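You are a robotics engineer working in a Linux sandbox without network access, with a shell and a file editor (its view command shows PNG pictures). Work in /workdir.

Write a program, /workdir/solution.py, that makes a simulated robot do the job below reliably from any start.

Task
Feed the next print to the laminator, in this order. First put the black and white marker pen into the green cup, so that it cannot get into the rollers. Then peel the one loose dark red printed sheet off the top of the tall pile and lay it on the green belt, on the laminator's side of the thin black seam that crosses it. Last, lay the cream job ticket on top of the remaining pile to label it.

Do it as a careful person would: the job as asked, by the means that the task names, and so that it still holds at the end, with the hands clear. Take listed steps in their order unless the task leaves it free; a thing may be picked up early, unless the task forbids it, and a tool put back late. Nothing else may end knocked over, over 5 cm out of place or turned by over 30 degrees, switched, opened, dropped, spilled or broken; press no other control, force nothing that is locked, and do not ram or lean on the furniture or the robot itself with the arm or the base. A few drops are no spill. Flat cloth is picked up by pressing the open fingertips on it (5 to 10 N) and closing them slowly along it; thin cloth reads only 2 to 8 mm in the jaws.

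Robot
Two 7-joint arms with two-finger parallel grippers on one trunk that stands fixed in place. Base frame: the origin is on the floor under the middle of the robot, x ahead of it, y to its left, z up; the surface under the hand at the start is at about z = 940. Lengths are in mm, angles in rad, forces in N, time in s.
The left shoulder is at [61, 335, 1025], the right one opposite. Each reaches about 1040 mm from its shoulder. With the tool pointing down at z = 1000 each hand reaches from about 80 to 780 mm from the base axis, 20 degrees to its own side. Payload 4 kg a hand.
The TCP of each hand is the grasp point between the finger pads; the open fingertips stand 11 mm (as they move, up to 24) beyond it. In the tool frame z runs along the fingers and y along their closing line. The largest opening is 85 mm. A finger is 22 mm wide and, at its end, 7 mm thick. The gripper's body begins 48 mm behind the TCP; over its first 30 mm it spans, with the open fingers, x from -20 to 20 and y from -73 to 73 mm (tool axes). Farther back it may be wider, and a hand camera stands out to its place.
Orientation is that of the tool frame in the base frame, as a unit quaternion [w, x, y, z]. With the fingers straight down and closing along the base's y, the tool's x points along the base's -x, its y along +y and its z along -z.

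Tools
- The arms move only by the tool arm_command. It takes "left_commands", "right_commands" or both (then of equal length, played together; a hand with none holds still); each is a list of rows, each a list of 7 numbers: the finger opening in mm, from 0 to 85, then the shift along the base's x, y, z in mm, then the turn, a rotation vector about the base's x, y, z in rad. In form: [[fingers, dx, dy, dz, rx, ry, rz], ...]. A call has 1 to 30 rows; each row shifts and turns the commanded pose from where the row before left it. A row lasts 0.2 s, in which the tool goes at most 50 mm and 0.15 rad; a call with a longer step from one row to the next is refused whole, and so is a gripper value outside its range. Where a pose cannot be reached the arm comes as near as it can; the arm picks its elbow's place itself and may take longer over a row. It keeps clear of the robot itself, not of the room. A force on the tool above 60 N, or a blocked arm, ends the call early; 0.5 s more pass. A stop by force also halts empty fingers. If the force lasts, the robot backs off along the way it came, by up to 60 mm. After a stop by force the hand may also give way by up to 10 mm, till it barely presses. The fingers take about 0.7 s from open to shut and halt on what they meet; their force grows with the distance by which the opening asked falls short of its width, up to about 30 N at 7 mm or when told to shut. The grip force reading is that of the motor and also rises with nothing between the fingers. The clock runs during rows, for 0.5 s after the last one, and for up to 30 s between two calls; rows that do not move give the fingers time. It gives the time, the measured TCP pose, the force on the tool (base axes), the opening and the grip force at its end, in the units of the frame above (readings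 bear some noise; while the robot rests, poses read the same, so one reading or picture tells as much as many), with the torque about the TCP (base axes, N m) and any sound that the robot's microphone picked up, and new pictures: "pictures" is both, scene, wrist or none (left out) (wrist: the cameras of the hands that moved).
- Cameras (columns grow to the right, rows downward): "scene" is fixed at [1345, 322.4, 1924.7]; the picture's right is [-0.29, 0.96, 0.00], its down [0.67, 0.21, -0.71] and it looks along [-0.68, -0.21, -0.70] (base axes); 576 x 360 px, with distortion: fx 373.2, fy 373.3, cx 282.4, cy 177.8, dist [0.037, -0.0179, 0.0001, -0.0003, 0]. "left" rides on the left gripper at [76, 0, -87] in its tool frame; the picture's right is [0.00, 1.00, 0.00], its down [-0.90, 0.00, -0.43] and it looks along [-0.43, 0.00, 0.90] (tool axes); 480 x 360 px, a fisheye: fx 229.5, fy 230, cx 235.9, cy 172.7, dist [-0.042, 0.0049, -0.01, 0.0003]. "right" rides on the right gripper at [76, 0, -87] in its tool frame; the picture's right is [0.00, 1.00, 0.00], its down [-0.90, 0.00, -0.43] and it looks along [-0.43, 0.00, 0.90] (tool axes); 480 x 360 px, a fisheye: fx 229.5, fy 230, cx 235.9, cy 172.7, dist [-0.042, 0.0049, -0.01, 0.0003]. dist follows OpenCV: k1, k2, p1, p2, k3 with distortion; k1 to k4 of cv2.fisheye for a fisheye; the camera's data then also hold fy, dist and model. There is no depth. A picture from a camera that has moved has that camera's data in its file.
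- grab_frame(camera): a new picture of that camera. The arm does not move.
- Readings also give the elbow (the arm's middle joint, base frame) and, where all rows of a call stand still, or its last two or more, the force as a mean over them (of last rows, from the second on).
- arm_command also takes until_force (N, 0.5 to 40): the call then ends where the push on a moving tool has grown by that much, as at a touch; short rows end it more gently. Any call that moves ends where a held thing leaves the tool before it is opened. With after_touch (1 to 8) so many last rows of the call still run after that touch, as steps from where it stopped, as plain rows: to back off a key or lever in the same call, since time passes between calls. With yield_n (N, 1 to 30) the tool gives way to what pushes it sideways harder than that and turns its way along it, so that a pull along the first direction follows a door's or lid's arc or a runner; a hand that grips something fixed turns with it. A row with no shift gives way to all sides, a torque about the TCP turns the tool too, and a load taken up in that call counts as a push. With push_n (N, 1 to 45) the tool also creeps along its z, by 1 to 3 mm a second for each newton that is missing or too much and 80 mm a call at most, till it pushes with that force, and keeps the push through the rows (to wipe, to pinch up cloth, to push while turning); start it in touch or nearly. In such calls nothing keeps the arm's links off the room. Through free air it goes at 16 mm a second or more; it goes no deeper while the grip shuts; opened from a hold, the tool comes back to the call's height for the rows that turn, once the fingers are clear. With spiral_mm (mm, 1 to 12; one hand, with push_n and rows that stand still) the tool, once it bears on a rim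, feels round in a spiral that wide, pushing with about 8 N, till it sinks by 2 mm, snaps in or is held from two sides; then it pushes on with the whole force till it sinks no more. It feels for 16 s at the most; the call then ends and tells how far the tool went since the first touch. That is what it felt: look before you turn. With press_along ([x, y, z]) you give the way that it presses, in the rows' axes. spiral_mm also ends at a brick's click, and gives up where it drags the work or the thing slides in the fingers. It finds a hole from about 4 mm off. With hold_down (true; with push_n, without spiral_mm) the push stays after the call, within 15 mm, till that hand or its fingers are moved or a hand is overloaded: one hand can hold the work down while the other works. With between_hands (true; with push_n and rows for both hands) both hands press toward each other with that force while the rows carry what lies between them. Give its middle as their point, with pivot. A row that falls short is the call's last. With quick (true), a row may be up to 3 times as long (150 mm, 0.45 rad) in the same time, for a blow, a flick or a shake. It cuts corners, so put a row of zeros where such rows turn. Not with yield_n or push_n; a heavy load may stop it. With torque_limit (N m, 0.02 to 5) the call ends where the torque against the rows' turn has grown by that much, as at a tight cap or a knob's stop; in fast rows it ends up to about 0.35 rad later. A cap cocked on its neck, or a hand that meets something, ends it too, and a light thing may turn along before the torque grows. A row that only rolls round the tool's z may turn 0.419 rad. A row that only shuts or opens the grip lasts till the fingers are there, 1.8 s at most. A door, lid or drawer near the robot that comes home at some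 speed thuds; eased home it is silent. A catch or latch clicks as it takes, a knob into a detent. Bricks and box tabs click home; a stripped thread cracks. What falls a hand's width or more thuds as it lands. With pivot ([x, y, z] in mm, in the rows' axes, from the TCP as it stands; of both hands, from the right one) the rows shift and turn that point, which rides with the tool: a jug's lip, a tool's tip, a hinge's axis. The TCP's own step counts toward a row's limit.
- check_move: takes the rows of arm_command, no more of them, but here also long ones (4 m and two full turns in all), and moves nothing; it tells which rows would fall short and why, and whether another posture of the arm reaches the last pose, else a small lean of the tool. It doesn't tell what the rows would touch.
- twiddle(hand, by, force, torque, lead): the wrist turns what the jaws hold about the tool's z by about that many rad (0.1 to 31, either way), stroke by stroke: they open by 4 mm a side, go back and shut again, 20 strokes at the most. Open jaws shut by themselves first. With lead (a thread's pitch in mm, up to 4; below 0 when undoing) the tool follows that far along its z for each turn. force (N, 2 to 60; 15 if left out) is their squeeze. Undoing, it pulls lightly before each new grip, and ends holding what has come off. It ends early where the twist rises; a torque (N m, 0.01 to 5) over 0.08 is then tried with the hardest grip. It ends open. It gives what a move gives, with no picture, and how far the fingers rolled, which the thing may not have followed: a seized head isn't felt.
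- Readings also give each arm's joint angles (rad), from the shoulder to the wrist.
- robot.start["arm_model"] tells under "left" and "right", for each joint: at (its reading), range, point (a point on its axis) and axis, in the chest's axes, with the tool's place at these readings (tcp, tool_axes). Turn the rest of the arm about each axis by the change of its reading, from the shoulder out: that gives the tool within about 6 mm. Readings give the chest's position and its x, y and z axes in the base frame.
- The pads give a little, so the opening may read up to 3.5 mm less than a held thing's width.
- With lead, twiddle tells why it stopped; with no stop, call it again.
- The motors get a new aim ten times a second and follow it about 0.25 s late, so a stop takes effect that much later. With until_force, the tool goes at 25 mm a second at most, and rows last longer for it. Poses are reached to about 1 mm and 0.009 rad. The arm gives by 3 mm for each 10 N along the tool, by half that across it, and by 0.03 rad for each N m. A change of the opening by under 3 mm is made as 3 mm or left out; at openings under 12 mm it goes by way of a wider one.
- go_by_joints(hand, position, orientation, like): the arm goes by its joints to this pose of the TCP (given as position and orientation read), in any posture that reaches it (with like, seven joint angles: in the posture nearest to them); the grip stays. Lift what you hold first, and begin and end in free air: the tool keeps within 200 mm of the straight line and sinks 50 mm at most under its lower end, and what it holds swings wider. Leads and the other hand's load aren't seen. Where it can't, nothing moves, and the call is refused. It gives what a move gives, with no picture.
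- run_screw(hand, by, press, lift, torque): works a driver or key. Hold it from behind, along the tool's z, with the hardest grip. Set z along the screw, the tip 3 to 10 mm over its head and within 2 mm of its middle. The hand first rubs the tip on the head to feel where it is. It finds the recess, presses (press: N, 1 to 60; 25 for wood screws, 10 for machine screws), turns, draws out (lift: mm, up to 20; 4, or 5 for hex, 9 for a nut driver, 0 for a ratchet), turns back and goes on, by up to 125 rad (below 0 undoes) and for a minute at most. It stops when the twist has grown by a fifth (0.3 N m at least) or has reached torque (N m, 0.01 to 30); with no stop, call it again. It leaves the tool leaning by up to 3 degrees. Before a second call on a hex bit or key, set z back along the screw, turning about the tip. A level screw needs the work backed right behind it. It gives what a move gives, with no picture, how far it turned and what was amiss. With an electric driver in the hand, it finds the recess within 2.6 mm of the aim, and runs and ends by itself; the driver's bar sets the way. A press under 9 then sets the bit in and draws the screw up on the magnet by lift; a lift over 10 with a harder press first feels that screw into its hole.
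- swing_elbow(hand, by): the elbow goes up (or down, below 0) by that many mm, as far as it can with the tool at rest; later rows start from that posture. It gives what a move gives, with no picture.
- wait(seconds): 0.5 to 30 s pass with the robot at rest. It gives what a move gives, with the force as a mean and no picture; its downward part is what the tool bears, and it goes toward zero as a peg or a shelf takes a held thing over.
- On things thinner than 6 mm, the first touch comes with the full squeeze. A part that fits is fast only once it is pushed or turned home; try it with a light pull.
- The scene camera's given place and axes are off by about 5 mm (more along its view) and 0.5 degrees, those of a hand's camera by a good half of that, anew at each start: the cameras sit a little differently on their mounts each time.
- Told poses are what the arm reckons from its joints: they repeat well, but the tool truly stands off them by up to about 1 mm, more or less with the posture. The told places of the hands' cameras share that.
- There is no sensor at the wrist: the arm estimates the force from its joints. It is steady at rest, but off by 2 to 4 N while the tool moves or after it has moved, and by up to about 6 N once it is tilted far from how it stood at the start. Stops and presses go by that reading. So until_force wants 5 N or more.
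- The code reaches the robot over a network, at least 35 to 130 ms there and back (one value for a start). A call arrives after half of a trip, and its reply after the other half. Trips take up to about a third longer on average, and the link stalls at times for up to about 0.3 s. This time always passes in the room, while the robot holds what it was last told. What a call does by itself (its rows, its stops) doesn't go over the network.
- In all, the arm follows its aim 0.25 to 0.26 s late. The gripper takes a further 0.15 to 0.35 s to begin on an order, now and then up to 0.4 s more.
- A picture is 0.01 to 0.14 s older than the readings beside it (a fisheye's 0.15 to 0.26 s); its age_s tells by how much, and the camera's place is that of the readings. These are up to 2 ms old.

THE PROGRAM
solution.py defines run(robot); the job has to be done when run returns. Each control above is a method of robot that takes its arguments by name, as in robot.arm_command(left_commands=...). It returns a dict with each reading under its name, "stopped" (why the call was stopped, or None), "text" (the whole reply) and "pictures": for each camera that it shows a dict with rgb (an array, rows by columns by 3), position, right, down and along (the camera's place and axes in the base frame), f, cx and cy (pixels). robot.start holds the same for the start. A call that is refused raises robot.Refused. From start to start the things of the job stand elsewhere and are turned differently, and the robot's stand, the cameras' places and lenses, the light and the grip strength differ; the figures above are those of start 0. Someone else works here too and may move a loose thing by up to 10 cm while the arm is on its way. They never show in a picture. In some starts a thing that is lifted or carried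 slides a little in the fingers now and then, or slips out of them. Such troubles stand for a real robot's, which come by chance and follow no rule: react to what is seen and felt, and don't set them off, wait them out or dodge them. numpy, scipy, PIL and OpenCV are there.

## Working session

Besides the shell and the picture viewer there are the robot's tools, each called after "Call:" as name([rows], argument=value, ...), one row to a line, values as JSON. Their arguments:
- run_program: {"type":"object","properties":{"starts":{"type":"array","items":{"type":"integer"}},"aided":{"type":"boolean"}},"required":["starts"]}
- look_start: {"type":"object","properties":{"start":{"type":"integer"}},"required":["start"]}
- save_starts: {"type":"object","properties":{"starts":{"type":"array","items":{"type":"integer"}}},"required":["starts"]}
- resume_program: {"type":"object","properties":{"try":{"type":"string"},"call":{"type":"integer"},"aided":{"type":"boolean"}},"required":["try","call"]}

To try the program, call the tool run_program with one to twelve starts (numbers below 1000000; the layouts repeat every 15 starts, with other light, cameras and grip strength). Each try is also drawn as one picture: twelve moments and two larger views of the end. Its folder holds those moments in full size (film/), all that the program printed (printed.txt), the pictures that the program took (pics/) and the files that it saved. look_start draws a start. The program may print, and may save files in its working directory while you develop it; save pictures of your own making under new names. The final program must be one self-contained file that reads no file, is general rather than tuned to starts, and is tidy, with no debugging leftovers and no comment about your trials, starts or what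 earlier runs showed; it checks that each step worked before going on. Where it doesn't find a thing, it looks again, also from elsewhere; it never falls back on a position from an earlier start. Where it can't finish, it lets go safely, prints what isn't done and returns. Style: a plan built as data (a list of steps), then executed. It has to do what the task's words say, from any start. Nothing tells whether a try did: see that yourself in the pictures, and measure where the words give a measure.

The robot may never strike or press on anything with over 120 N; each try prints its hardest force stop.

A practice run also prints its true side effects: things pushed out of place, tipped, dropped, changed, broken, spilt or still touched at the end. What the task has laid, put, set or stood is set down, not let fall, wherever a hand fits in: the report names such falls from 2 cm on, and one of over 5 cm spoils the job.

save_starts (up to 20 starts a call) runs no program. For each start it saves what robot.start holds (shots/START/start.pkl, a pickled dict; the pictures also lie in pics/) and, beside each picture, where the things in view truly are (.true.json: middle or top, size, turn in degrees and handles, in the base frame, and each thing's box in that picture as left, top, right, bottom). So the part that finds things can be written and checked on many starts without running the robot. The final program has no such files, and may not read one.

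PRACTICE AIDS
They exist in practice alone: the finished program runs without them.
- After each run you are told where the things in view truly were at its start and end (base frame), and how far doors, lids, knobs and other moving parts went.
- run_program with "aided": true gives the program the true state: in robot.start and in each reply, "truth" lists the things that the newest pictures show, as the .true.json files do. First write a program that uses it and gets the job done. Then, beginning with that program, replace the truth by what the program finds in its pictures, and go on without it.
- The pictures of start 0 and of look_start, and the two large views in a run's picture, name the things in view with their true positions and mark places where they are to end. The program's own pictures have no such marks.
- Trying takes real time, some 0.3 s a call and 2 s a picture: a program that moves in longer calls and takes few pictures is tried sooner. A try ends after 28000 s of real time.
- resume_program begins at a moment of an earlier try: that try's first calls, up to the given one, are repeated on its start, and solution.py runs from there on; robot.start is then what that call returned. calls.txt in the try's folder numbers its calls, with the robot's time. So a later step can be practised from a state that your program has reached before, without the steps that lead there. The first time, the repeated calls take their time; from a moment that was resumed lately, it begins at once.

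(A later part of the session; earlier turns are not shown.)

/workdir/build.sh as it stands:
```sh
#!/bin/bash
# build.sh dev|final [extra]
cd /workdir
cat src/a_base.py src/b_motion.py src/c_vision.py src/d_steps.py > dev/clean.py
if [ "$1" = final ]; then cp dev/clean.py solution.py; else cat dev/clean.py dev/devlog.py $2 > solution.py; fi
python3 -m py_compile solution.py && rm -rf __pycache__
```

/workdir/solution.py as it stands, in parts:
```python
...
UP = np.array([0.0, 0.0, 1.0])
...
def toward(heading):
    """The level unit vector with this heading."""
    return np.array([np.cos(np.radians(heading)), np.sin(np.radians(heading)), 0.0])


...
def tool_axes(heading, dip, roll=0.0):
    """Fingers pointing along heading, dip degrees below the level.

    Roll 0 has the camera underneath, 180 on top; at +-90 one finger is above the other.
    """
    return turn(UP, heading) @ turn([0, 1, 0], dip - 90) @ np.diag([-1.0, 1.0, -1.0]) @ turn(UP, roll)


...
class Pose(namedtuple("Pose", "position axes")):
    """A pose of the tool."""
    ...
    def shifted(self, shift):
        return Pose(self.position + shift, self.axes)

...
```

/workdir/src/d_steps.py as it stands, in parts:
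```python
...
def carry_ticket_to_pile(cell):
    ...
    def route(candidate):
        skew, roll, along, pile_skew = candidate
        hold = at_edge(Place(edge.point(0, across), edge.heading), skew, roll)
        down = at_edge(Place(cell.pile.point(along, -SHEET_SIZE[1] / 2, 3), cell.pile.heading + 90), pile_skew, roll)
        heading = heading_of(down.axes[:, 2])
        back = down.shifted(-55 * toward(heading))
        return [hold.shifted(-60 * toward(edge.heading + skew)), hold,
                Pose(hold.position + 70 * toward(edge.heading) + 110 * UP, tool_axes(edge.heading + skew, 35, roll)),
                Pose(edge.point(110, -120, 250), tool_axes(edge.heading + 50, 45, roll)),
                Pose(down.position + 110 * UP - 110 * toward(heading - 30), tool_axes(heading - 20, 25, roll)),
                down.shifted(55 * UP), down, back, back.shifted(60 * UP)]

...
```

```bash
cd /workdir && python3 - <<'E'
def sub(p,*pairs):
    s=open(p).read()
    for a,b in pairs:
        assert a in s,a
        s=s.replace(a,b)
    open(p,'w').write(s)
sub('src/d_steps.py',
('''        return [hold.shifted(-60 * toward(edge.heading + skew)), hold,
                Pose(hold.position + 70 * toward(edge.heading) + 110 * UP, tool_axes(edge.heading + skew, 35, roll)),
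''','''        return [hold.shifted(-60 * toward(edge.heading + skew)), hold, hold.shifted(55 * UP),
                Pose(hold.position + 70 * toward(edge.heading) + 130 * UP, tool_axes(edge.heading + skew, 35, roll)),
'''))
E
./build.sh dev && (python3 dev/fake.py 0 9 2 4 5 6 7 & python3 dev/fake.py 1 3 8 10 11 12 13 14; wait) | sed -E 's/clr=([0-9]+) .*right\(\(22,0\)/clr=\1 /; s/left\(array[^ ]*//' | cut -c1-120 | sort -n; ./build.sh final; md5sum solution.py
```

```text
0  t=184 clr=15 ,0,90,0) right(30,-90,-50,0)   
1  t=200 clr=14 ,0,75,180) right(30,-90,-50,0)   
2  t=209 clr=15 ,0,90,180) right(30,-90,-50,0)   
3  t=189 clr=15 ,0,90,180) right(30,-90,-50,0)   
4  t=205 clr=15 ,0,90,0) right(30,-90,-50,0)   
5  t=184 clr=15 ,0,90,180) right(30,-90,-50,0)   
6  t=188 clr=15 ,0,90,180) right(30,-90,-50,0)   
7  t=198 clr=15 ,0,90,180) right(30,-90,-50,0)   
8  t=212 clr=15 ,0,90,180) right(30,-90,-50,0)   
9  t=213 clr=17 ,0,75,180) right(30,-90,-50,0)   
10  t=210 clr=15 ,0,90,180) right(30,-90,-50,0)   
11  t=181 clr=15 ,0,90,180) right(30,-90,-50,0)   
12  t=198 clr=15 ,0,90,180) right(30,-90,-50,0)   
13  t=190 clr=15 ,0,90,180) right(30,-90,-50,0)   
14  t=201 clr=15 ,0,90,180) right(30,-90,-50,0)   
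92c04c3873bbbda7701ba1022dd6c24d  solution.py
```

Call:
run_program(starts=[38,39,40,41,42,43,44,46])

```text
start 38: the program ran to its end; ended at 248 s after 121 calls; force stops 0; side effects: none; picture: runs/018_start38/film.png
truly, at the start (base frame, mm): marker pen middle [567.0, -19.0, 949.0], turned -90.0 degrees; green plastic cup middle [583.0, -220.0, 1015.0], turned -122.0 degrees; printed sheet middle [576.0, 448.0, 1161.0], its own corners [[321.0, 640.0, 1161.0], [311.0, 270.0, 1160.0], [831.0, 256.0, 1160.0], [841.0, 626.0, 1161.0]], 100% lying open; feed belt top [710.0, 59.0, 940.0], turned -90.0 degrees; job ticket middle [300.0, -230.0, 940.0], its own corners [[232.0, -170.0, 940.0], [221.0, -274.0, 940.0], [368.0, -290.0, 940.0], [379.0, -186.0, 940.0]], 100% lying open; top print stack top [576.0, 448.0, 1160.0], turned -90.0 degrees; bottle cap middle [495.0, -335.0, 1168.0], turned -90.0 degrees; water bottle middle [495.0, -335.0, 1056.0], turned -90.0 degrees; stack of printed sheets middle [606.0, 444.0, 1113.0], turned -90.0 degrees; stack of printed sheets middle [609.0, 443.0, 1081.0], turned -90.0 degrees; stack of printed sheets middle [578.0, 448.0, 1144.0], turned -91.0 degrees; waste paper pad middle [582.0, 382.0, 953.0], turned -90.0 degrees; stack of printed sheets middle [608.0, 444.0, 1049.0], turned -90.0 degrees; waste paper pad middle [572.0, 406.0, 966.0], turned -91.0 degrees; stack of printed sheets middle [606.0, 443.0, 1017.0], turned -90.0 degrees; stack of printed sheets middle [604.0, 444.0, 986.0], turned -90.0 degrees
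truly, at the end (base frame, mm): marker pen middle [592.0, -221.0, 1011.0], turned 9.0 degrees; green plastic cup middle [583.0, -220.0, 1015.0], turned -122.0 degrees; printed sheet middle [709.0, 62.0, 940.0], its own corners [[446.0, 243.0, 940.0], [451.0, -127.0, 940.0], [971.0, -120.0, 940.0], [966.0, 250.0, 940.0]], 100% lying open; feed belt top [710.0, 59.0, 940.0], turned -90.0 degrees; job ticket middle [555.0, 447.0, 1161.0], its own corners [[471.0, 412.0, 1160.0], [560.0, 356.0, 1160.0], [639.0, 482.0, 1161.0], [550.0, 538.0, 1161.0]], 100% lying open; top print stack top [576.0, 448.0, 1160.0], turned -90.0 degrees; bottle cap middle [495.0, -335.0, 1168.0], turned -90.0 degrees; stack of printed sheets middle [578.0, 448.0, 1144.0], turned -91.0 degrees; water bottle middle [495.0, -335.0, 1056.0], turned -90.0 degrees; stack of printed sheets middle [606.0, 444.0, 1113.0], turned -90.0 degrees; emergency stop middle [282.0, 549.0, 969.0], slid to 0.0 (shut 0.0, open 7.0); stack of printed sheets middle [609.0, 443.0, 1081.0], turned -90.0 degrees; paper slip middle [259.0, 388.0, 940.0], its own corners [[254.0, 408.0, 940.0], [254.0, 368.0, 940.0], [265.0, 368.0, 940.0], [265.0, 408.0, 940.0]], 100% lying open
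truly, parts that move: emergency stop slides from 0 (shut) to 7 (open) mm: 0 at the start, 0 to 0 on the way, 0 at the end; conveyor belt slides from -3 (shut) to 3 (open) mm: 0 at the start, 0 to 0 on the way, 0 at the end; spray bottle trigger turns from 0 (shut) to 20 (open) degrees: -0 at the start, -0 to -0 on the way, -0 at the end; main switch turns from 0 (shut) to 90 (open) degrees: 90 at the start, 90 to 90 on the way, 90 at the end; roller guard turns from 0 (shut) to 110 (open) degrees: -0 at the start, -0 to -0 on the way, -0 at the end; pressure lever turns from 0 (shut) to 55 (open) degrees: -0 at the start, -0 to -0 on the way, -0 at the end
While trying to put the marker pen into the cup: stopped in row 5 (right hand): the held thing left the tool; the commanded pose is now the measured one
Done.

start 39: the program ran to its end; ended at 391 s after 211 calls; force stops 0; side effects: none; picture: runs/018_start39/film.png
truly, at the start (base frame, mm): marker pen middle [692.0, -58.0, 949.0], turned 57.0 degrees; green plastic cup middle [668.0, -281.0, 1015.0], turned -97.0 degrees; printed sheet middle [626.0, 398.0, 1162.0], its own corners [[371.0, 590.0, 1163.0], [361.0, 220.0, 1162.0], [881.0, 206.0, 1162.0], [891.0, 576.0, 1163.0]], 100% lying open; feed belt top [760.0, 9.0, 940.0], turned -90.0 degrees; job ticket middle [350.0, -280.0, 940.0], its own corners [[282.0, -220.0, 940.0], [271.0, -324.0, 940.0], [418.0, -340.0, 940.0], [429.0, -236.0, 940.0]], 100% lying open; top print stack top [626.0, 398.0, 1160.0], turned -90.0 degrees; emergency stop middle [332.0, 499.0, 969.0], slid to 0.0 (shut 0.0, open 7.0); bottle cap middle [545.0, -385.0, 1168.0], turned -90.0 degrees; speed knob middle [336.0, 566.0, 950.0], turned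 to 0.0 degrees (shut -135.0, open 135.0); water bottle middle [545.0, -385.0, 1056.0], turned -90.0 degrees; green start button middle [393.0, 566.0, 955.0], slid to -0.0 (shut 0.0, open 5.0); red stop button middle [393.0, 509.0, 955.0], slid to -0.0 (shut 0.0, open 5.0); paper slip middle [309.0, 338.0, 940.0], its own corners [[304.0, 358.0, 940.0], [304.0, 318.0, 940.0], [315.0, 318.0, 940.0], [315.0, 358.0, 940.0]], 100% lying open; flattened black plastic bag middle [572.0, -600.0, 943.0], its own corners [[457.0, -517.0, 940.0], [487.0, -710.0, 948.0], [688.0, -683.0, 940.0], [658.0, -490.0, 948.0]], 97% lying open; stack of printed sheets middle [628.0, 398.0, 1144.0], turned -91.0 degrees; stack of printed sheets middle [656.0, 394.0, 1113.0], turned -90.0 degrees
truly, at the end (base frame, mm): marker pen middle [681.0, -278.0, 1011.0], turned -175.0 degrees; green plastic cup middle [668.0, -281.0, 1015.0], turned -97.0 degrees; printed sheet middle [758.0, 11.0, 940.0], its own corners [[500.0, 198.0, 940.0], [497.0, -172.0, 940.0], [1017.0, -176.0, 940.0], [1020.0, 194.0, 940.0]], 100% lying open; feed belt top [760.0, 9.0, 940.0], turned -90.0 degrees; job ticket middle [607.0, 398.0, 1161.0], its own corners [[525.0, 360.0, 1160.0], [617.0, 308.0, 1160.0], [689.0, 437.0, 1161.0], [598.0, 489.0, 1161.0]], 100% lying open; top print stack top [626.0, 398.0, 1160.0], turned -90.0 degrees; bottle cap middle [545.0, -385.0, 1168.0], turned -90.0 degrees; stack of printed sheets middle [628.0, 398.0, 1144.0], turned -91.0 degrees; emergency stop middle [332.0, 499.0, 969.0], slid to 0.0 (shut 0.0, open 7.0); water bottle middle [545.0, -385.0, 1056.0], turned -90.0 degrees; stack of printed sheets middle [656.0, 394.0, 1113.0], turned -90.0 degrees; speed knob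 middle [336.0, 566.0, 950.0], turned to 0.0 degrees (shut -135.0, open 135.0)
truly, parts that move: emergency stop slides from 0 (shut) to 7 (open) mm: 0 at the start, 0 to 0 on the way, 0 at the end; speed knob turns from -135 (shut) to 135 (open) degrees: 0 at the start, 0 to 0 on the way, 0 at the end; green start button slides from 0 (shut) to 5 (open) mm: -0 at the start, -0 to -0 on the way, -0 at the end; red stop button slides from 0 (shut) to 5 (open) mm: -0 at the start, -0 to -0 on the way, -0 at the end; conveyor belt slides from -3 (shut) to 3 (open) mm: -0 at the start, -0 to -0 on the way, 0 at the end; spray bottle trigger turns from 0 (shut) to 20 (open) degrees: -0 at the start, -0 to -0 on the way, -0 at the end; roller guard turns from 0 (shut) to 110 (open) degrees: -0 at the start, -0 to -0 on the way, -0 at the end; main switch turns from 0 (shut) to 90 (open) degrees: 90 at the start, 90 to 90 on the way, 90 at the end
While trying to put the marker pen into the cup: stopped (right hand): the held thing left the tool; the commanded pose is now the measured one
While trying to put the marker pen into the cup: stopped (right hand): the held thing left the tool; the commanded pose is now the measured one
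While trying to put the marker pen into the cup: stopped (right hand): the held thing left the tool; the commanded pose is now the measured one
Done.

start 40: the program ran to its end; ended at 408 s after 203 calls; force stops 0; side effects: none; picture: runs/018_start40/film.png
truly, at the start (base frame, mm): marker pen middle [633.0, 38.0, 949.0], turned -44.0 degrees; green plastic cup middle [495.0, -174.0, 1015.0], turned 95.0 degrees; printed sheet middle [576.0, 448.0, 1161.0], its own corners [[321.0, 640.0, 1161.0], [311.0, 270.0, 1160.0], [831.0, 256.0, 1160.0], [841.0, 626.0, 1161.0]], 100% lying open; feed belt top [710.0, 59.0, 940.0], turned -90.0 degrees; job ticket middle [300.0, -230.0, 940.0], its own corners [[232.0, -170.0, 940.0], [221.0, -274.0, 940.0], [368.0, -290.0, 940.0], [379.0, -186.0, 940.0]], 100% lying open; top print stack top [576.0, 448.0, 1160.0], turned -90.0 degrees; bottle cap middle [495.0, -335.0, 1168.0], turned -90.0 degrees; water bottle middle [495.0, -335.0, 1056.0], turned -90.0 degrees; stack of printed sheets middle [606.0, 444.0, 1113.0], turned -90.0 degrees; stack of printed sheets middle [609.0, 443.0, 1081.0], turned -90.0 degrees; stack of printed sheets middle [578.0, 448.0, 1144.0], turned -91.0 degrees; waste paper pad middle [582.0, 382.0, 953.0], turned -90.0 degrees; stack of printed sheets middle [608.0, 444.0, 1049.0], turned -90.0 degrees; waste paper pad middle [572.0, 406.0, 966.0], turned -91.0 degrees; stack of printed sheets middle [606.0, 443.0, 1017.0], turned -90.0 degrees; stack of printed sheets middle [604.0, 444.0, 986.0], turned -90.0 degrees
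truly, at the end (base frame, mm): marker pen middle [495.0, -177.0, 1012.0], turned 171.0 degrees; green plastic cup middle [495.0, -174.0, 1015.0], turned 95.0 degrees; printed sheet middle [714.0, 63.0, 940.0], its own corners [[452.0, 245.0, 940.0], [456.0, -125.0, 940.0], [976.0, -120.0, 940.0], [972.0, 250.0, 940.0]], 100% lying open; feed belt top [710.0, 59.0, 940.0], turned -90.0 degrees; job ticket middle [554.0, 449.0, 1161.0], its own corners [[470.0, 414.0, 1160.0], [560.0, 359.0, 1160.0], [637.0, 485.0, 1161.0], [548.0, 540.0, 1161.0]], 100% lying open; top print stack top [576.0, 448.0, 1160.0], turned -90.0 degrees; bottle cap middle [495.0, -335.0, 1168.0], turned -90.0 degrees; stack of printed sheets middle [578.0, 448.0, 1144.0], turned -91.0 degrees; water bottle middle [495.0, -335.0, 1056.0], turned -90.0 degrees; stack of printed sheets middle [606.0, 444.0, 1113.0], turned -90.0 degrees; emergency stop middle [282.0, 549.0, 969.0], slid to 0.0 (shut 0.0, open 7.0); stack of printed sheets middle [609.0, 443.0, 1081.0], turned -90.0 degrees; paper slip middle [259.0, 388.0, 940.0], its own corners [[254.0, 408.0, 940.0], [254.0, 368.0, 940.0], [265.0, 368.0, 940.0], [265.0, 408.0, 940.0]], 100% lying open
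truly, parts that move: emergency stop slides from 0 (shut) to 7 (open) mm: 0 at the start, 0 to 0 on the way, 0 at the end; spray bottle trigger turns from 0 (shut) to 20 (open) degrees: -0 at the start, -0 to -0 on the way, -0 at the end; conveyor belt slides from -3 (shut) to 3 (open) mm: 0 at the start, 0 to 0 on the way, 0 at the end; pressure lever turns from 0 (shut) to 55 (open) degrees: -0 at the start, -0 to -0 on the way, -0 at the end; roller guard turns from 0 (shut) to 110 (open) degrees: -0 at the start, -0 to -0 on the way, -0 at the end
While trying to put the marker pen into the cup: stopped in row 5 (right hand): the held thing left the tool; the commanded pose is now the measured one
While trying to put the marker pen into the cup: stopped (right hand): the held thing left the tool; the commanded pose is now the measured one
While trying to put the marker pen into the cup: stopped (right hand): the held thing left the tool; the commanded pose is now the measured one
While trying to put the marker pen into the cup: stopped (right hand): the held thing left the tool; the commanded pose is now the measured one
While trying to put the marker pen into the cup: stopped (right hand): the held thing left the tool; the commanded pose is now the measured one
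Done.

start 41: the program ran to its end; ended at 195 s after 88 calls; force stops 0; side effects: none; picture: runs/018_start41/film.png
truly, at the start (base frame, mm): marker pen middle [570.0, 139.0, 949.0], turned -80.0 degrees; green plastic cup middle [554.0, -197.0, 1015.0], turned -176.0 degrees; printed sheet middle [576.0, 448.0, 1161.0], its own corners [[321.0, 640.0, 1161.0], [311.0, 270.0, 1160.0], [831.0, 256.0, 1160.0], [841.0, 626.0, 1161.0]], 100% lying open; feed belt top [710.0, 59.0, 940.0], turned -90.0 degrees; job ticket middle [300.0, -230.0, 940.0], its own corners [[232.0, -170.0, 940.0], [221.0, -274.0, 940.0], [368.0, -290.0, 940.0], [379.0, -186.0, 940.0]], 100% lying open; top print stack top [576.0, 448.0, 1160.0], turned -90.0 degrees; bottle cap middle [495.0, -335.0, 1168.0], turned -90.0 degrees; water bottle middle [495.0, -335.0, 1056.0], turned -90.0 degrees; stack of printed sheets middle [606.0, 444.0, 1113.0], turned -90.0 degrees; stack of printed sheets middle [609.0, 443.0, 1081.0], turned -90.0 degrees; stack of printed sheets middle [578.0, 448.0, 1144.0], turned -91.0 degrees; waste paper pad middle [582.0, 382.0, 953.0], turned -90.0 degrees; stack of printed sheets middle [608.0, 444.0, 1049.0], turned -90.0 degrees; waste paper pad middle [572.0, 406.0, 966.0], turned -91.0 degrees; stack of printed sheets middle [606.0, 443.0, 1017.0], turned -90.0 degrees; stack of printed sheets middle [604.0, 444.0, 986.0], turned -90.0 degrees
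truly, at the end (base frame, mm): marker pen middle [563.0, -198.0, 1011.0], turned 11.0 degrees; green plastic cup middle [554.0, -197.0, 1015.0], turned -176.0 degrees; printed sheet middle [707.0, 63.0, 940.0], its own corners [[441.0, 241.0, 940.0], [452.0, -129.0, 940.0], [972.0, -114.0, 940.0], [961.0, 256.0, 940.0]], 100% lying open; feed belt top [710.0, 59.0, 940.0], turned -90.0 degrees; job ticket middle [555.0, 447.0, 1161.0], its own corners [[469.0, 417.0, 1160.0], [554.0, 356.0, 1160.0], [641.0, 476.0, 1161.0], [556.0, 537.0, 1161.0]], 100% lying open; top print stack top [576.0, 448.0, 1160.0], turned -90.0 degrees; bottle cap middle [495.0, -335.0, 1168.0], turned -90.0 degrees; stack of printed sheets middle [578.0, 448.0, 1144.0], turned -91.0 degrees; water bottle middle [495.0, -335.0, 1056.0], turned -90.0 degrees; stack of printed sheets middle [606.0, 444.0, 1113.0], turned -90.0 degrees; emergency stop middle [282.0, 549.0, 969.0], slid to 0.0 (shut 0.0, open 7.0); stack of printed sheets middle [609.0, 443.0, 1081.0], turned -90.0 degrees; paper slip middle [259.0, 388.0, 940.0], its own corners [[254.0, 408.0, 940.0], [254.0, 368.0, 940.0], [265.0, 368.0, 940.0], [265.0, 408.0, 940.0]], 100% lying open
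truly, parts that move: emergency stop slides from 0 (shut) to 7 (open) mm: 0 at the start, 0 to 0 on the way, 0 at the end; conveyor belt slides from -3 (shut) to 3 (open) mm: 0 at the start, 0 to 0 on the way, 0 at the end; spray bottle trigger turns from 0 (shut) to 20 (open) degrees: -0 at the start, -0 to -0 on the way, -0 at the end; roller guard turns from 0 (shut) to 110 (open) degrees: -0 at the start, -0 to -0 on the way, -0 at the end; pressure lever turns from 0 (shut) to 55 (open) degrees: -0 at the start, -0 to -0 on the way, -0 at the end
Done.

start 42: the program ran to its end; ended at 248 s after 126 calls; force stops 0; side effects: none; picture: runs/018_start42/film.png
truly, at the start (base frame, mm): marker pen middle [460.0, 153.0, 949.0], turned 30.0 degrees; green plastic cup middle [493.0, -237.0, 1015.0], turned -38.0 degrees; printed sheet middle [576.0, 398.0, 1161.0], its own corners [[321.0, 590.0, 1161.0], [311.0, 220.0, 1160.0], [831.0, 206.0, 1160.0], [841.0, 576.0, 1161.0]], 100% lying open; feed belt top [710.0, 9.0, 940.0], turned -90.0 degrees; job ticket middle [300.0, -280.0, 940.0], its own corners [[232.0, -220.0, 940.0], [221.0, -324.0, 940.0], [368.0, -340.0, 940.0], [379.0, -236.0, 940.0]], 100% lying open; top print stack top [576.0, 398.0, 1160.0], turned -90.0 degrees; bottle cap middle [495.0, -385.0, 1168.0], turned -90.0 degrees; water bottle middle [495.0, -385.0, 1056.0], turned -90.0 degrees; emergency stop middle [282.0, 499.0, 969.0], slid to 0.0 (shut 0.0, open 7.0); speed knob middle [286.0, 566.0, 950.0], turned to 0.0 degrees (shut -135.0, open 135.0); green start button middle [343.0, 566.0, 955.0], slid to -0.0 (shut 0.0, open 5.0); red stop button middle [343.0, 509.0, 955.0], slid to -0.0 (shut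 0.0, open 5.0); paper slip middle [259.0, 338.0, 940.0], its own corners [[254.0, 358.0, 940.0], [254.0, 318.0, 940.0], [265.0, 318.0, 940.0], [265.0, 358.0, 940.0]], 100% lying open; stack of printed sheets middle [578.0, 398.0, 1144.0], turned -91.0 degrees; flattened black plastic bag middle [522.0, -600.0, 943.0], its own corners [[407.0, -517.0, 940.0], [437.0, -710.0, 948.0], [638.0, -683.0, 940.0], [608.0, -490.0, 948.0]], 97% lying open; stack of printed sheets middle [606.0, 394.0, 1113.0], turned -90.0 degrees
truly, at the end (base frame, mm): marker pen middle [506.0, -226.0, 1012.0], turned -153.0 degrees; green plastic cup middle [493.0, -237.0, 1015.0], turned -38.0 degrees; printed sheet middle [710.0, 8.0, 940.0], its own corners [[451.0, 195.0, 940.0], [448.0, -175.0, 940.0], [968.0, -179.0, 940.0], [971.0, 191.0, 940.0]], 100% lying open; feed belt top [710.0, 9.0, 940.0], turned -90.0 degrees; job ticket middle [556.0, 398.0, 1161.0], its own corners [[473.0, 360.0, 1160.0], [564.0, 308.0, 1160.0], [638.0, 436.0, 1161.0], [547.0, 489.0, 1161.0]], 100% lying open; top print stack top [576.0, 398.0, 1160.0], turned -90.0 degrees; bottle cap middle [495.0, -385.0, 1168.0], turned -90.0 degrees; stack of printed sheets middle [578.0, 398.0, 1144.0], turned -91.0 degrees; water bottle middle [495.0, -385.0, 1056.0], turned -90.0 degrees; stack of printed sheets middle [606.0, 394.0, 1113.0], turned -90.0 degrees; emergency stop middle [282.0, 499.0, 969.0], slid to 0.0 (shut 0.0, open 7.0); stack of printed sheets middle [609.0, 393.0, 1081.0], turned -90.0 degrees; green start button middle [343.0, 566.0, 955.0], slid to -0.0 (shut 0.0, open 5.0); speed knob middle [286.0, 566.0, 950.0], turned to 0.0 degrees (shut -135.0, open 135.0)
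truly, parts that move: emergency stop slides from 0 (shut) to 7 (open) mm: 0 at the start, 0 to 0 on the way, 0 at the end; speed knob turns from -135 (shut) to 135 (open) degrees: 0 at the start, 0 to 0 on the way, 0 at the end; green start button slides from 0 (shut) to 5 (open) mm: -0 at the start, -0 to -0 on the way, -0 at the end; red stop button slides from 0 (shut) to 5 (open) mm: -0 at the start, -0 to -0 on the way, -0 at the end; spray bottle trigger turns from 0 (shut) to 20 (open) degrees: -0 at the start, -0 to -0 on the way, -0 at the end; conveyor belt slides from -3 (shut) to 3 (open) mm: 0 at the start, 0 to 0 on the way, 0 at the end; roller guard turns from 0 (shut) to 110 (open) degrees: -0 at the start, -0 to -0 on the way, -0 at the end; pressure lever turns from 0 (shut) to 55 (open) degrees: -0 at the start, -0 to -0 on the way, -0 at the end
While trying to put the marker pen into the cup: stopped in row 5 (right hand): the held thing left the tool; the commanded pose is now the measured one
Done.

start 43: the program ran to its end; ended at 205 s after 91 calls; force stops 0; side effects: none; picture: runs/018_start43/film.png
truly, at the start (base frame, mm): marker pen middle [494.0, -52.0, 949.0], turned -39.0 degrees; green plastic cup middle [510.0, -182.0, 1015.0], turned 26.0 degrees; printed sheet middle [576.0, 448.0, 1161.0], its own corners [[321.0, 640.0, 1161.0], [311.0, 270.0, 1160.0], [831.0, 256.0, 1160.0], [841.0, 626.0, 1161.0]], 100% lying open; feed belt top [710.0, 59.0, 940.0], turned -90.0 degrees; job ticket middle [300.0, -230.0, 940.0], its own corners [[232.0, -170.0, 940.0], [221.0, -274.0, 940.0], [368.0, -290.0, 940.0], [379.0, -186.0, 940.0]], 100% lying open; top print stack top [576.0, 448.0, 1160.0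], turned -90.0 degrees; bottle cap middle [495.0, -335.0, 1168.0], turned -90.0 degrees; water bottle middle [495.0, -335.0, 1056.0], turned -90.0 degrees; stack of printed sheets middle [606.0, 444.0, 1113.0], turned -90.0 degrees; stack of printed sheets middle [609.0, 443.0, 1081.0], turned -90.0 degrees; stack of printed sheets middle [578.0, 448.0, 1144.0], turned -91.0 degrees; waste paper pad middle [582.0, 382.0, 953.0], turned -90.0 degrees; stack of printed sheets middle [608.0, 444.0, 1049.0], turned -90.0 degrees; waste paper pad middle [572.0, 406.0, 966.0], turned -91.0 degrees; stack of printed sheets middle [606.0, 443.0, 1017.0], turned -90.0 degrees; stack of printed sheets middle [604.0, 444.0, 986.0], turned -90.0 degrees
truly, at the end (base frame, mm): marker pen middle [620.0, -203.0, 1011.0], turned -167.0 degrees; green plastic cup middle [608.0, -205.0, 1015.0], turned 9.0 degrees; printed sheet middle [703.0, 68.0, 940.0], its own corners [[439.0, 246.0, 940.0], [448.0, -124.0, 940.0], [968.0, -111.0, 940.0], [959.0, 259.0, 940.0]], 100% lying open; feed belt top [710.0, 59.0, 940.0], turned -90.0 degrees; job ticket middle [556.0, 446.0, 1161.0], its own corners [[472.0, 411.0, 1160.0], [561.0, 356.0, 1160.0], [639.0, 481.0, 1161.0], [550.0, 537.0, 1161.0]], 100% lying open; top print stack top [576.0, 448.0, 1160.0], turned -90.0 degrees; bottle cap middle [495.0, -335.0, 1168.0], turned -90.0 degrees; stack of printed sheets middle [578.0, 448.0, 1144.0], turned -91.0 degrees; water bottle middle [495.0, -335.0, 1056.0], turned -90.0 degrees; stack of printed sheets middle [606.0, 444.0, 1113.0], turned -90.0 degrees; emergency stop middle [282.0, 549.0, 969.0], slid to 0.0 (shut 0.0, open 7.0); stack of printed sheets middle [609.0, 443.0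, 1081.0], turned -90.0 degrees; paper slip middle [259.0, 388.0, 940.0], its own corners [[254.0, 408.0, 940.0], [254.0, 368.0, 940.0], [265.0, 368.0, 940.0], [265.0, 408.0, 940.0]], 100% lying open
truly, parts that move: emergency stop slides from 0 (shut) to 7 (open) mm: 0 at the start, 0 to 0 on the way, 0 at the end; spray bottle trigger turns from 0 (shut) to 20 (open) degrees: -0 at the start, -0 to -0 on the way, -0 at the end; main switch turns from 0 (shut) to 90 (open) degrees: 90 at the start, 90 to 90 on the way, 90 at the end; conveyor belt slides from -3 (shut) to 3 (open) mm: 0 at the start, 0 to 0 on the way, 0 at the end; roller guard turns from 0 (shut) to 110 (open) degrees: -0 at the start, -0 to -0 on the way, -0 at the end; pressure lever turns from 0 (shut) to 55 (open) degrees: -0 at the start, -0 to -0 on the way, -0 at the end
Done.

start 44: the program ran to its end; ended at 217 s after 96 calls; force stops 0; side effects: none; picture: runs/018_start44/film.png
truly, at the start (base frame, mm): marker pen middle [715.0, -61.0, 949.0], turned -153.0 degrees; green plastic cup middle [503.0, -287.0, 1015.0], turned 15.0 degrees; printed sheet middle [576.0, 398.0, 1161.0], its own corners [[321.0, 590.0, 1161.0], [311.0, 220.0, 1160.0], [831.0, 206.0, 1160.0], [841.0, 576.0, 1161.0]], 100% lying open; feed belt top [710.0, 9.0, 940.0], turned -90.0 degrees; job ticket middle [300.0, -280.0, 940.0], its own corners [[232.0, -220.0, 940.0], [221.0, -324.0, 940.0], [368.0, -340.0, 940.0], [379.0, -236.0, 940.0]], 100% lying open; top print stack top [576.0, 398.0, 1160.0], turned -90.0 degrees; bottle cap middle [495.0, -385.0, 1168.0], turned -90.0 degrees; water bottle middle [495.0, -385.0, 1056.0], turned -90.0 degrees; emergency stop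 middle [282.0, 499.0, 969.0], slid to 0.0 (shut 0.0, open 7.0); speed knob middle [286.0, 566.0, 950.0], turned to 0.0 degrees (shut -135.0, open 135.0); green start button middle [343.0, 566.0, 955.0], slid to -0.0 (shut 0.0, open 5.0); red stop button middle [343.0, 509.0, 955.0], slid to -0.0 (shut 0.0, open 5.0); paper slip middle [259.0, 338.0, 940.0], its own corners [[254.0, 358.0, 940.0], [254.0, 318.0, 940.0], [265.0, 318.0, 940.0], [265.0, 358.0, 940.0]], 100% lying open; stack of printed sheets middle [578.0, 398.0, 1144.0], turned -91.0 degrees; flattened black plastic bag middle [522.0, -600.0, 943.0], its own corners [[407.0, -517.0, 940.0], [437.0, -710.0, 948.0], [638.0, -683.0, 940.0], [608.0, -490.0, 948.0]], 97% lying open; stack of printed sheets middle [606.0, 394.0, 1113.0], turned -90.0 degrees
truly, at the end (base frame, mm): marker pen middle [515.0, -294.0, 1011.0], turned -28.0 degrees; green plastic cup middle [503.0, -287.0, 1015.0], turned 15.0 degrees; printed sheet middle [708.0, 14.0, 940.0], its own corners [[444.0, 194.0, 940.0], [451.0, -176.0, 940.0], [971.0, -166.0, 940.0], [964.0, 204.0, 940.0]], 100% lying open; feed belt top [710.0, 9.0, 940.0], turned -90.0 degrees; job ticket middle [555.0, 399.0, 1161.0], its own corners [[473.0, 361.0, 1160.0], [564.0, 308.0, 1160.0], [638.0, 436.0, 1161.0], [547.0, 489.0, 1161.0]], 100% lying open; top print stack top [576.0, 398.0, 1160.0], turned -90.0 degrees; bottle cap middle [495.0, -385.0, 1168.0], turned -90.0 degrees; stack of printed sheets middle [578.0, 398.0, 1144.0], turned -91.0 degrees; water bottle middle [495.0, -385.0, 1056.0], turned -90.0 degrees; stack of printed sheets middle [606.0, 394.0, 1113.0], turned -90.0 degrees; emergency stop middle [282.0, 499.0, 969.0],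 slid to 0.0 (shut 0.0, open 7.0); stack of printed sheets middle [609.0, 393.0, 1081.0], turned -90.0 degrees; green start button middle [343.0, 566.0, 955.0], slid to -0.0 (shut 0.0, open 5.0); speed knob middle [286.0, 566.0, 950.0], turned to 0.0 degrees (shut -135.0, open 135.0)
truly, parts that move: emergency stop slides from 0 (shut) to 7 (open) mm: 0 at the start, 0 to 0 on the way, 0 at the end; speed knob turns from -135 (shut) to 135 (open) degrees: 0 at the start, 0 to 0 on the way, 0 at the end; green start button slides from 0 (shut) to 5 (open) mm: -0 at the start, -0 to -0 on the way, -0 at the end; red stop button slides from 0 (shut) to 5 (open) mm: -0 at the start, -0 to -0 on the way, -0 at the end; conveyor belt slides from -3 (shut) to 3 (open) mm: 0 at the start, 0 to 0 on the way, 0 at the end; spray bottle trigger turns from 0 (shut) to 20 (open) degrees: -0 at the start, -0 to -0 on the way, -0 at the end; roller guard turns from 0 (shut) to 110 (open) degrees: -0 at the start, -0 to -0 on the way, -0 at the end; pressure lever turns from 0 (shut) to 55 (open) degrees: -0 at the start, -0 to -0 on the way, -0 at the end
Done.

start 46: the program ran to its end; ended at 206 s after 94 calls; force stops 0; side effects: none; picture: runs/018_start46/film.png
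truly, at the start (base frame, mm): marker pen middle [577.0, 152.0, 949.0], turned 27.0 degrees; green plastic cup middle [672.0, -366.0, 1015.0], turned 27.0 degrees; printed sheet middle [626.0, 448.0, 1161.0], its own corners [[371.0, 640.0, 1161.0], [361.0, 270.0, 1160.0], [881.0, 256.0, 1160.0], [891.0, 626.0, 1161.0]], 100% lying open; feed belt top [760.0, 59.0, 940.0], turned -90.0 degrees; job ticket middle [350.0, -230.0, 940.0], its own corners [[282.0, -170.0, 940.0], [271.0, -274.0, 940.0], [418.0, -290.0, 940.0], [429.0, -186.0, 940.0]], 100% lying open; top print stack top [626.0, 448.0, 1160.0], turned -90.0 degrees; bottle cap middle [545.0, -335.0, 1168.0], turned -90.0 degrees; water bottle middle [545.0, -335.0, 1056.0], turned -90.0 degrees; stack of printed sheets middle [656.0, 444.0, 1113.0], turned -90.0 degrees; stack of printed sheets middle [628.0, 448.0, 1144.0], turned -91.0 degrees; stack of printed sheets middle [659.0, 443.0, 1081.0], turned -90.0 degrees; waste paper pad middle [632.0, 382.0, 953.0], turned -90.0 degrees; stack of printed sheets middle [658.0, 444.0, 1049.0], turned -90.0 degrees; waste paper pad middle [622.0, 406.0, 966.0], turned -91.0 degrees; stack of printed sheets middle [656.0, 443.0, 1017.0], turned -90.0 degrees; stack of printed sheets middle [654.0, 444.0, 986.0], turned -90.0 degrees
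truly, at the end (base frame, mm): marker pen middle [682.0, -360.0, 1011.0], turned -150.0 degrees; green plastic cup middle [672.0, -366.0, 1015.0], turned 27.0 degrees; printed sheet middle [755.0, 58.0, 940.0], its own corners [[495.0, 243.0, 940.0], [495.0, -127.0, 940.0], [1015.0, -127.0, 940.0], [1015.0, 243.0, 940.0]], 100% lying open; feed belt top [760.0, 59.0, 940.0], turned -90.0 degrees; job ticket middle [606.0, 450.0, 1161.0], its own corners [[521.0, 417.0, 1160.0], [609.0, 359.0, 1160.0], [691.0, 483.0, 1161.0], [603.0, 541.0, 1161.0]], 100% lying open; top print stack top [626.0, 448.0, 1160.0], turned -90.0 degrees; bottle cap middle [545.0, -335.0, 1168.0], turned -90.0 degrees; stack of printed sheets middle [628.0, 448.0, 1144.0], turned -91.0 degrees; water bottle middle [545.0, -335.0, 1056.0], turned -90.0 degrees; emergency stop middle [332.0, 549.0, 969.0], slid to 0.0 (shut 0.0, open 7.0); paper slip middle [309.0, 388.0, 940.0], its own corners [[304.0, 408.0, 940.0], [304.0, 368.0, 940.0], [315.0, 368.0, 940.0], [315.0, 408.0, 940.0]], 100% lying open; stack of printed sheets middle [656.0, 444.0, 1113.0], turned -90.0 degrees
truly, parts that move: emergency stop slides from 0 (shut) to 7 (open) mm: 0 at the start, 0 to 0 on the way, 0 at the end; spray bottle trigger turns from 0 (shut) to 20 (open) degrees: -0 at the start, -0 to -0 on the way, -0 at the end; main switch turns from 0 (shut) to 90 (open) degrees: 90 at the start, 90 to 90 on the way, 90 at the end; heater switch turns from 0 (shut) to 90 (open) degrees: 90 at the start, 90 to 90 on the way, 90 at the end; pressure lever turns from 0 (shut) to 55 (open) degrees: -0 at the start, -0 to -0 on the way, -0 at the end; conveyor belt slides from -3 (shut) to 3 (open) mm: 0 at the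 start, 0 to 0 on the way, 0 at the end; roller guard turns from 0 (shut) to 110 (open) degrees: -0 at the start, -0 to -0 on the way, -0 at the end; hot roller turns from 0 (shut) to 360 (open) degrees: 0 at the start, 0 to 0 on the way, 0 at the end
Done.
```

```bash
cd /workdir && md5sum solution.py && wc -l solution.py && ls runs | tail -20
```

```text
92c04c3873bbbda7701ba1022dd6c24d  solution.py
1265 solution.py
014_start21
014_start24
015_start30
015_start31
015_start32
015_start33
015_start34
015_start35
015_start36
015_start37
016_start31
017_start31
018_start38
018_start39
018_start40
018_start41
018_start42
018_start43
018_start44
018_start46
```

View /workdir/runs/018_start43/film.png

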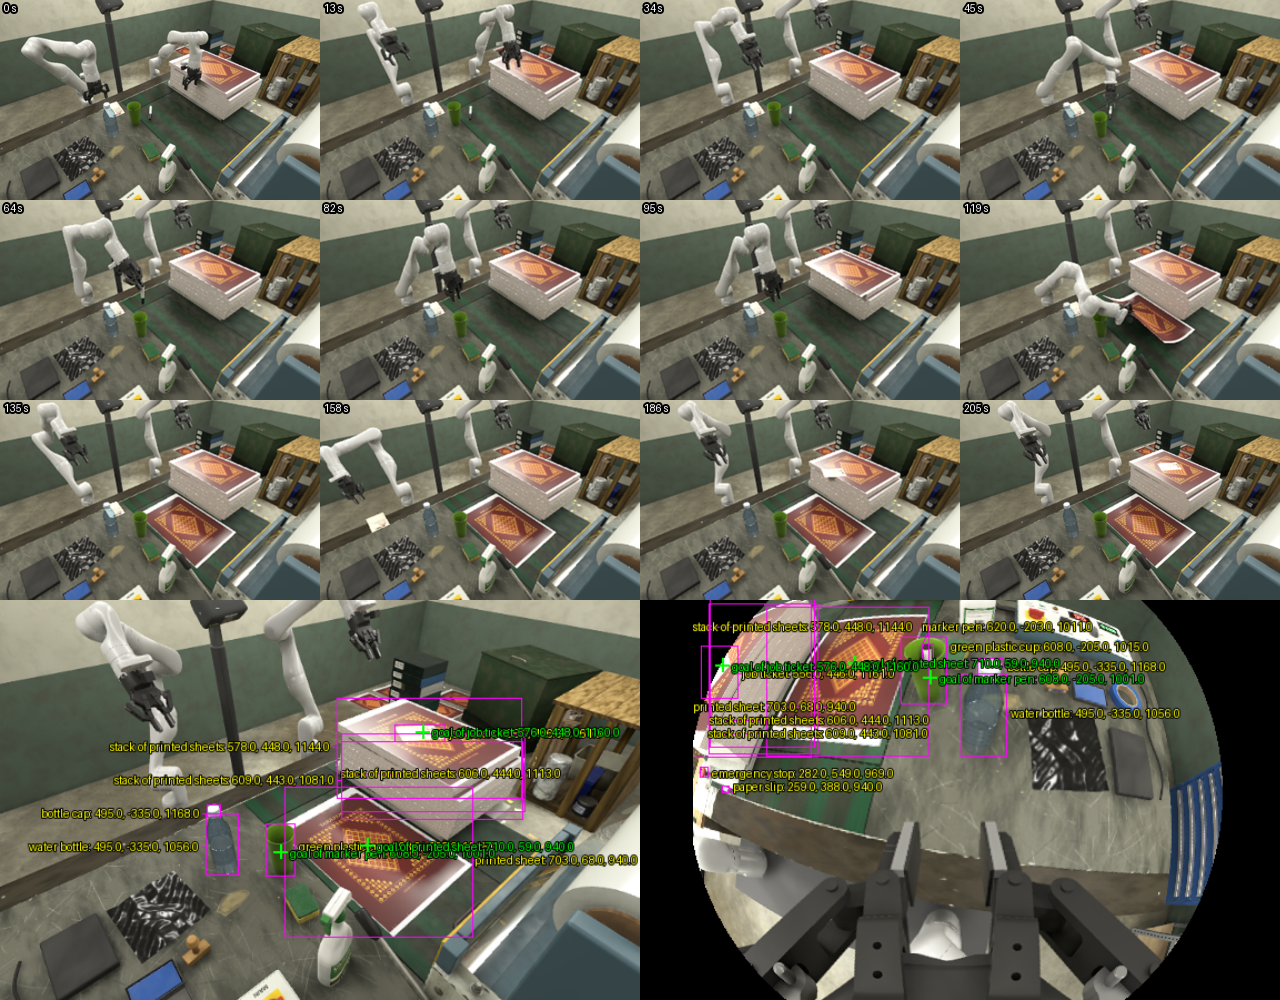

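View /workdir/runs/018_start40/film.png

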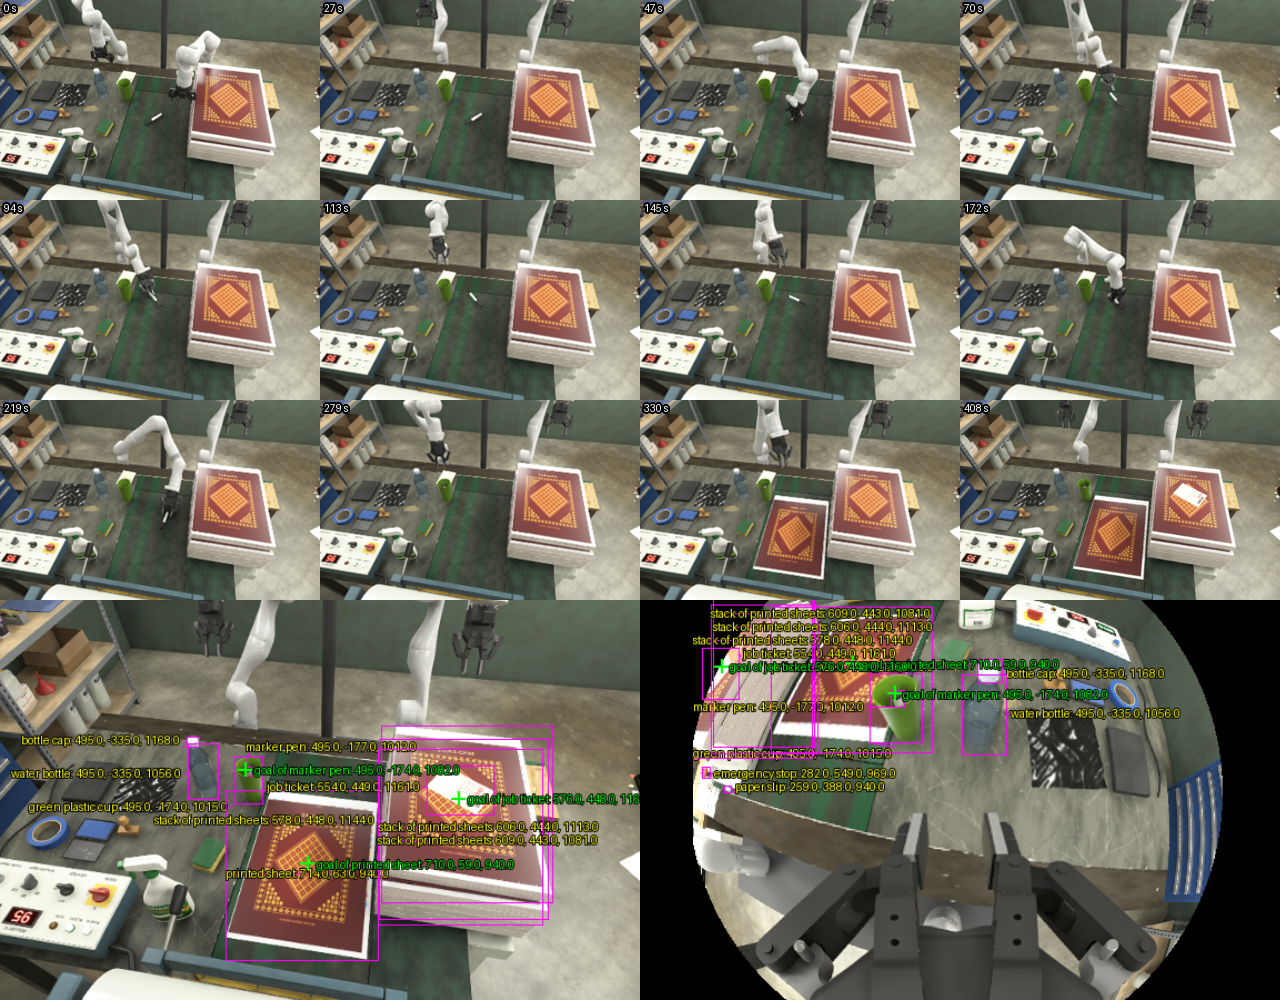

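```bash
cd /workdir && cat runs/018_start40/printed.txt | head -80; echo ------; cat runs/018_start43/printed.txt | head -40; echo -----; ls runs/018_start40; grep -n "" runs/018_start40/calls.txt | sed -n 1,400p | cut -c1-220 | awk 'NR>95 && NR<175'
```

```text
While trying to put the marker pen into the cup: stopped in row 5 (right hand): the held thing left the tool; the commanded pose is now the measured one
While trying to put the marker pen into the cup: stopped (right hand): the held thing left the tool; the commanded pose is now the measured one
While trying to put the marker pen into the cup: stopped (right hand): the held thing left the tool; the commanded pose is now the measured one
While trying to put the marker pen into the cup: stopped (right hand): the held thing left the tool; the commanded pose is now the measured one
While trying to put the marker pen into the cup: stopped (right hand): the held thing left the tool; the commanded pose is now the measured one
Done.
------
Done.
-----
calls.txt
film
film.png
pics
printed.txt
solution.py
96:96 182.4 s arm_command
97:97 183.8 s arm_command
98:98 185.4 s arm_command
99:99 186.4 s arm_command
100:100 188.0 s arm_command
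101:101 189.6 s arm_command
102:102 195.5 s go_by_joints
103:103 197.3 s arm_command
104:104 198.5 s arm_command
105:105 201.6 s go_by_joints
106:106 204.5 s go_by_joints
107:107 207.0 s arm_command
108:108 207.8 s arm_command
109:109 209.8 s arm_command
110:110 210.6 s arm_command
111:111 212.6 s arm_command
112:112 215.2 s arm_command
113:113 216.0 s arm_command
114:114 217.5 s arm_command
115:115 219.1 s arm_command
116:116 220.1 s arm_command
117:117 222.1 s arm_command
118:118 223.7 s arm_command
119:119 227.0 s go_by_joints
120:120 228.8 s arm_command
121:121 230.0 s arm_command
122:122 234.6 s go_by_joints
123:123 237.1 s arm_command
124:124 237.8 s arm_command
125:125 239.7 s arm_command
126:126 240.5 s arm_command
127:127 242.4 s arm_command
128:128 246.9 s go_by_joints
129:129 247.7 s arm_command
130:130 249.1 s arm_command
131:131 250.7 s arm_command
132:132 251.7 s arm_command
133:133 253.7 s arm_command
134:134 255.2 s arm_command
135:135 263.5 s go_by_joints
136:136 265.2 s go_by_joints
137:137 266.0 s arm_command
138:138 268.0 s arm_command
139:139 268.8 s arm_command
140:140 272.2 s arm_command
141:141 274.0 s arm_command
142:142 275.8 s arm_command
143:143 279.0 s go_by_joints
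144:144 279.8 s arm_command
145:145 280.6 s arm_command
146:146 282.3 s arm_command
147:147 285.1 s arm_command
148:148 286.5 s arm_command
149:149 288.2 s arm_command
150:150 290.4 s arm_command
151:151 291.8 s arm_command
152:152 292.9 s arm_command
153:153 295.8 s arm_command
154:154 296.5 s arm_command
155:155 298.2 s arm_command
156:156 302.1 s go_by_joints
157:157 305.9 s go_by_joints
158:158 309.6 s go_by_joints
159:159 312.8 s arm_command
160:160 314.4 s arm_command
161:161 321.0 s arm_command
162:162 323.2 s arm_command
163:163 324.8 s arm_command
164:164 326.7 s arm_command
165:165 329.7 s arm_command
166:166 330.5 s arm_command
167:167 334.1 s go_by_joints
168:168 334.8 s arm_command
169:169 337.0 s arm_command
170:170 340.0 s arm_command
171:171 340.8 s arm_command
172:172 342.2 s arm_command
173:173 343.9 s arm_command
174:174 350.4 s arm_command
```

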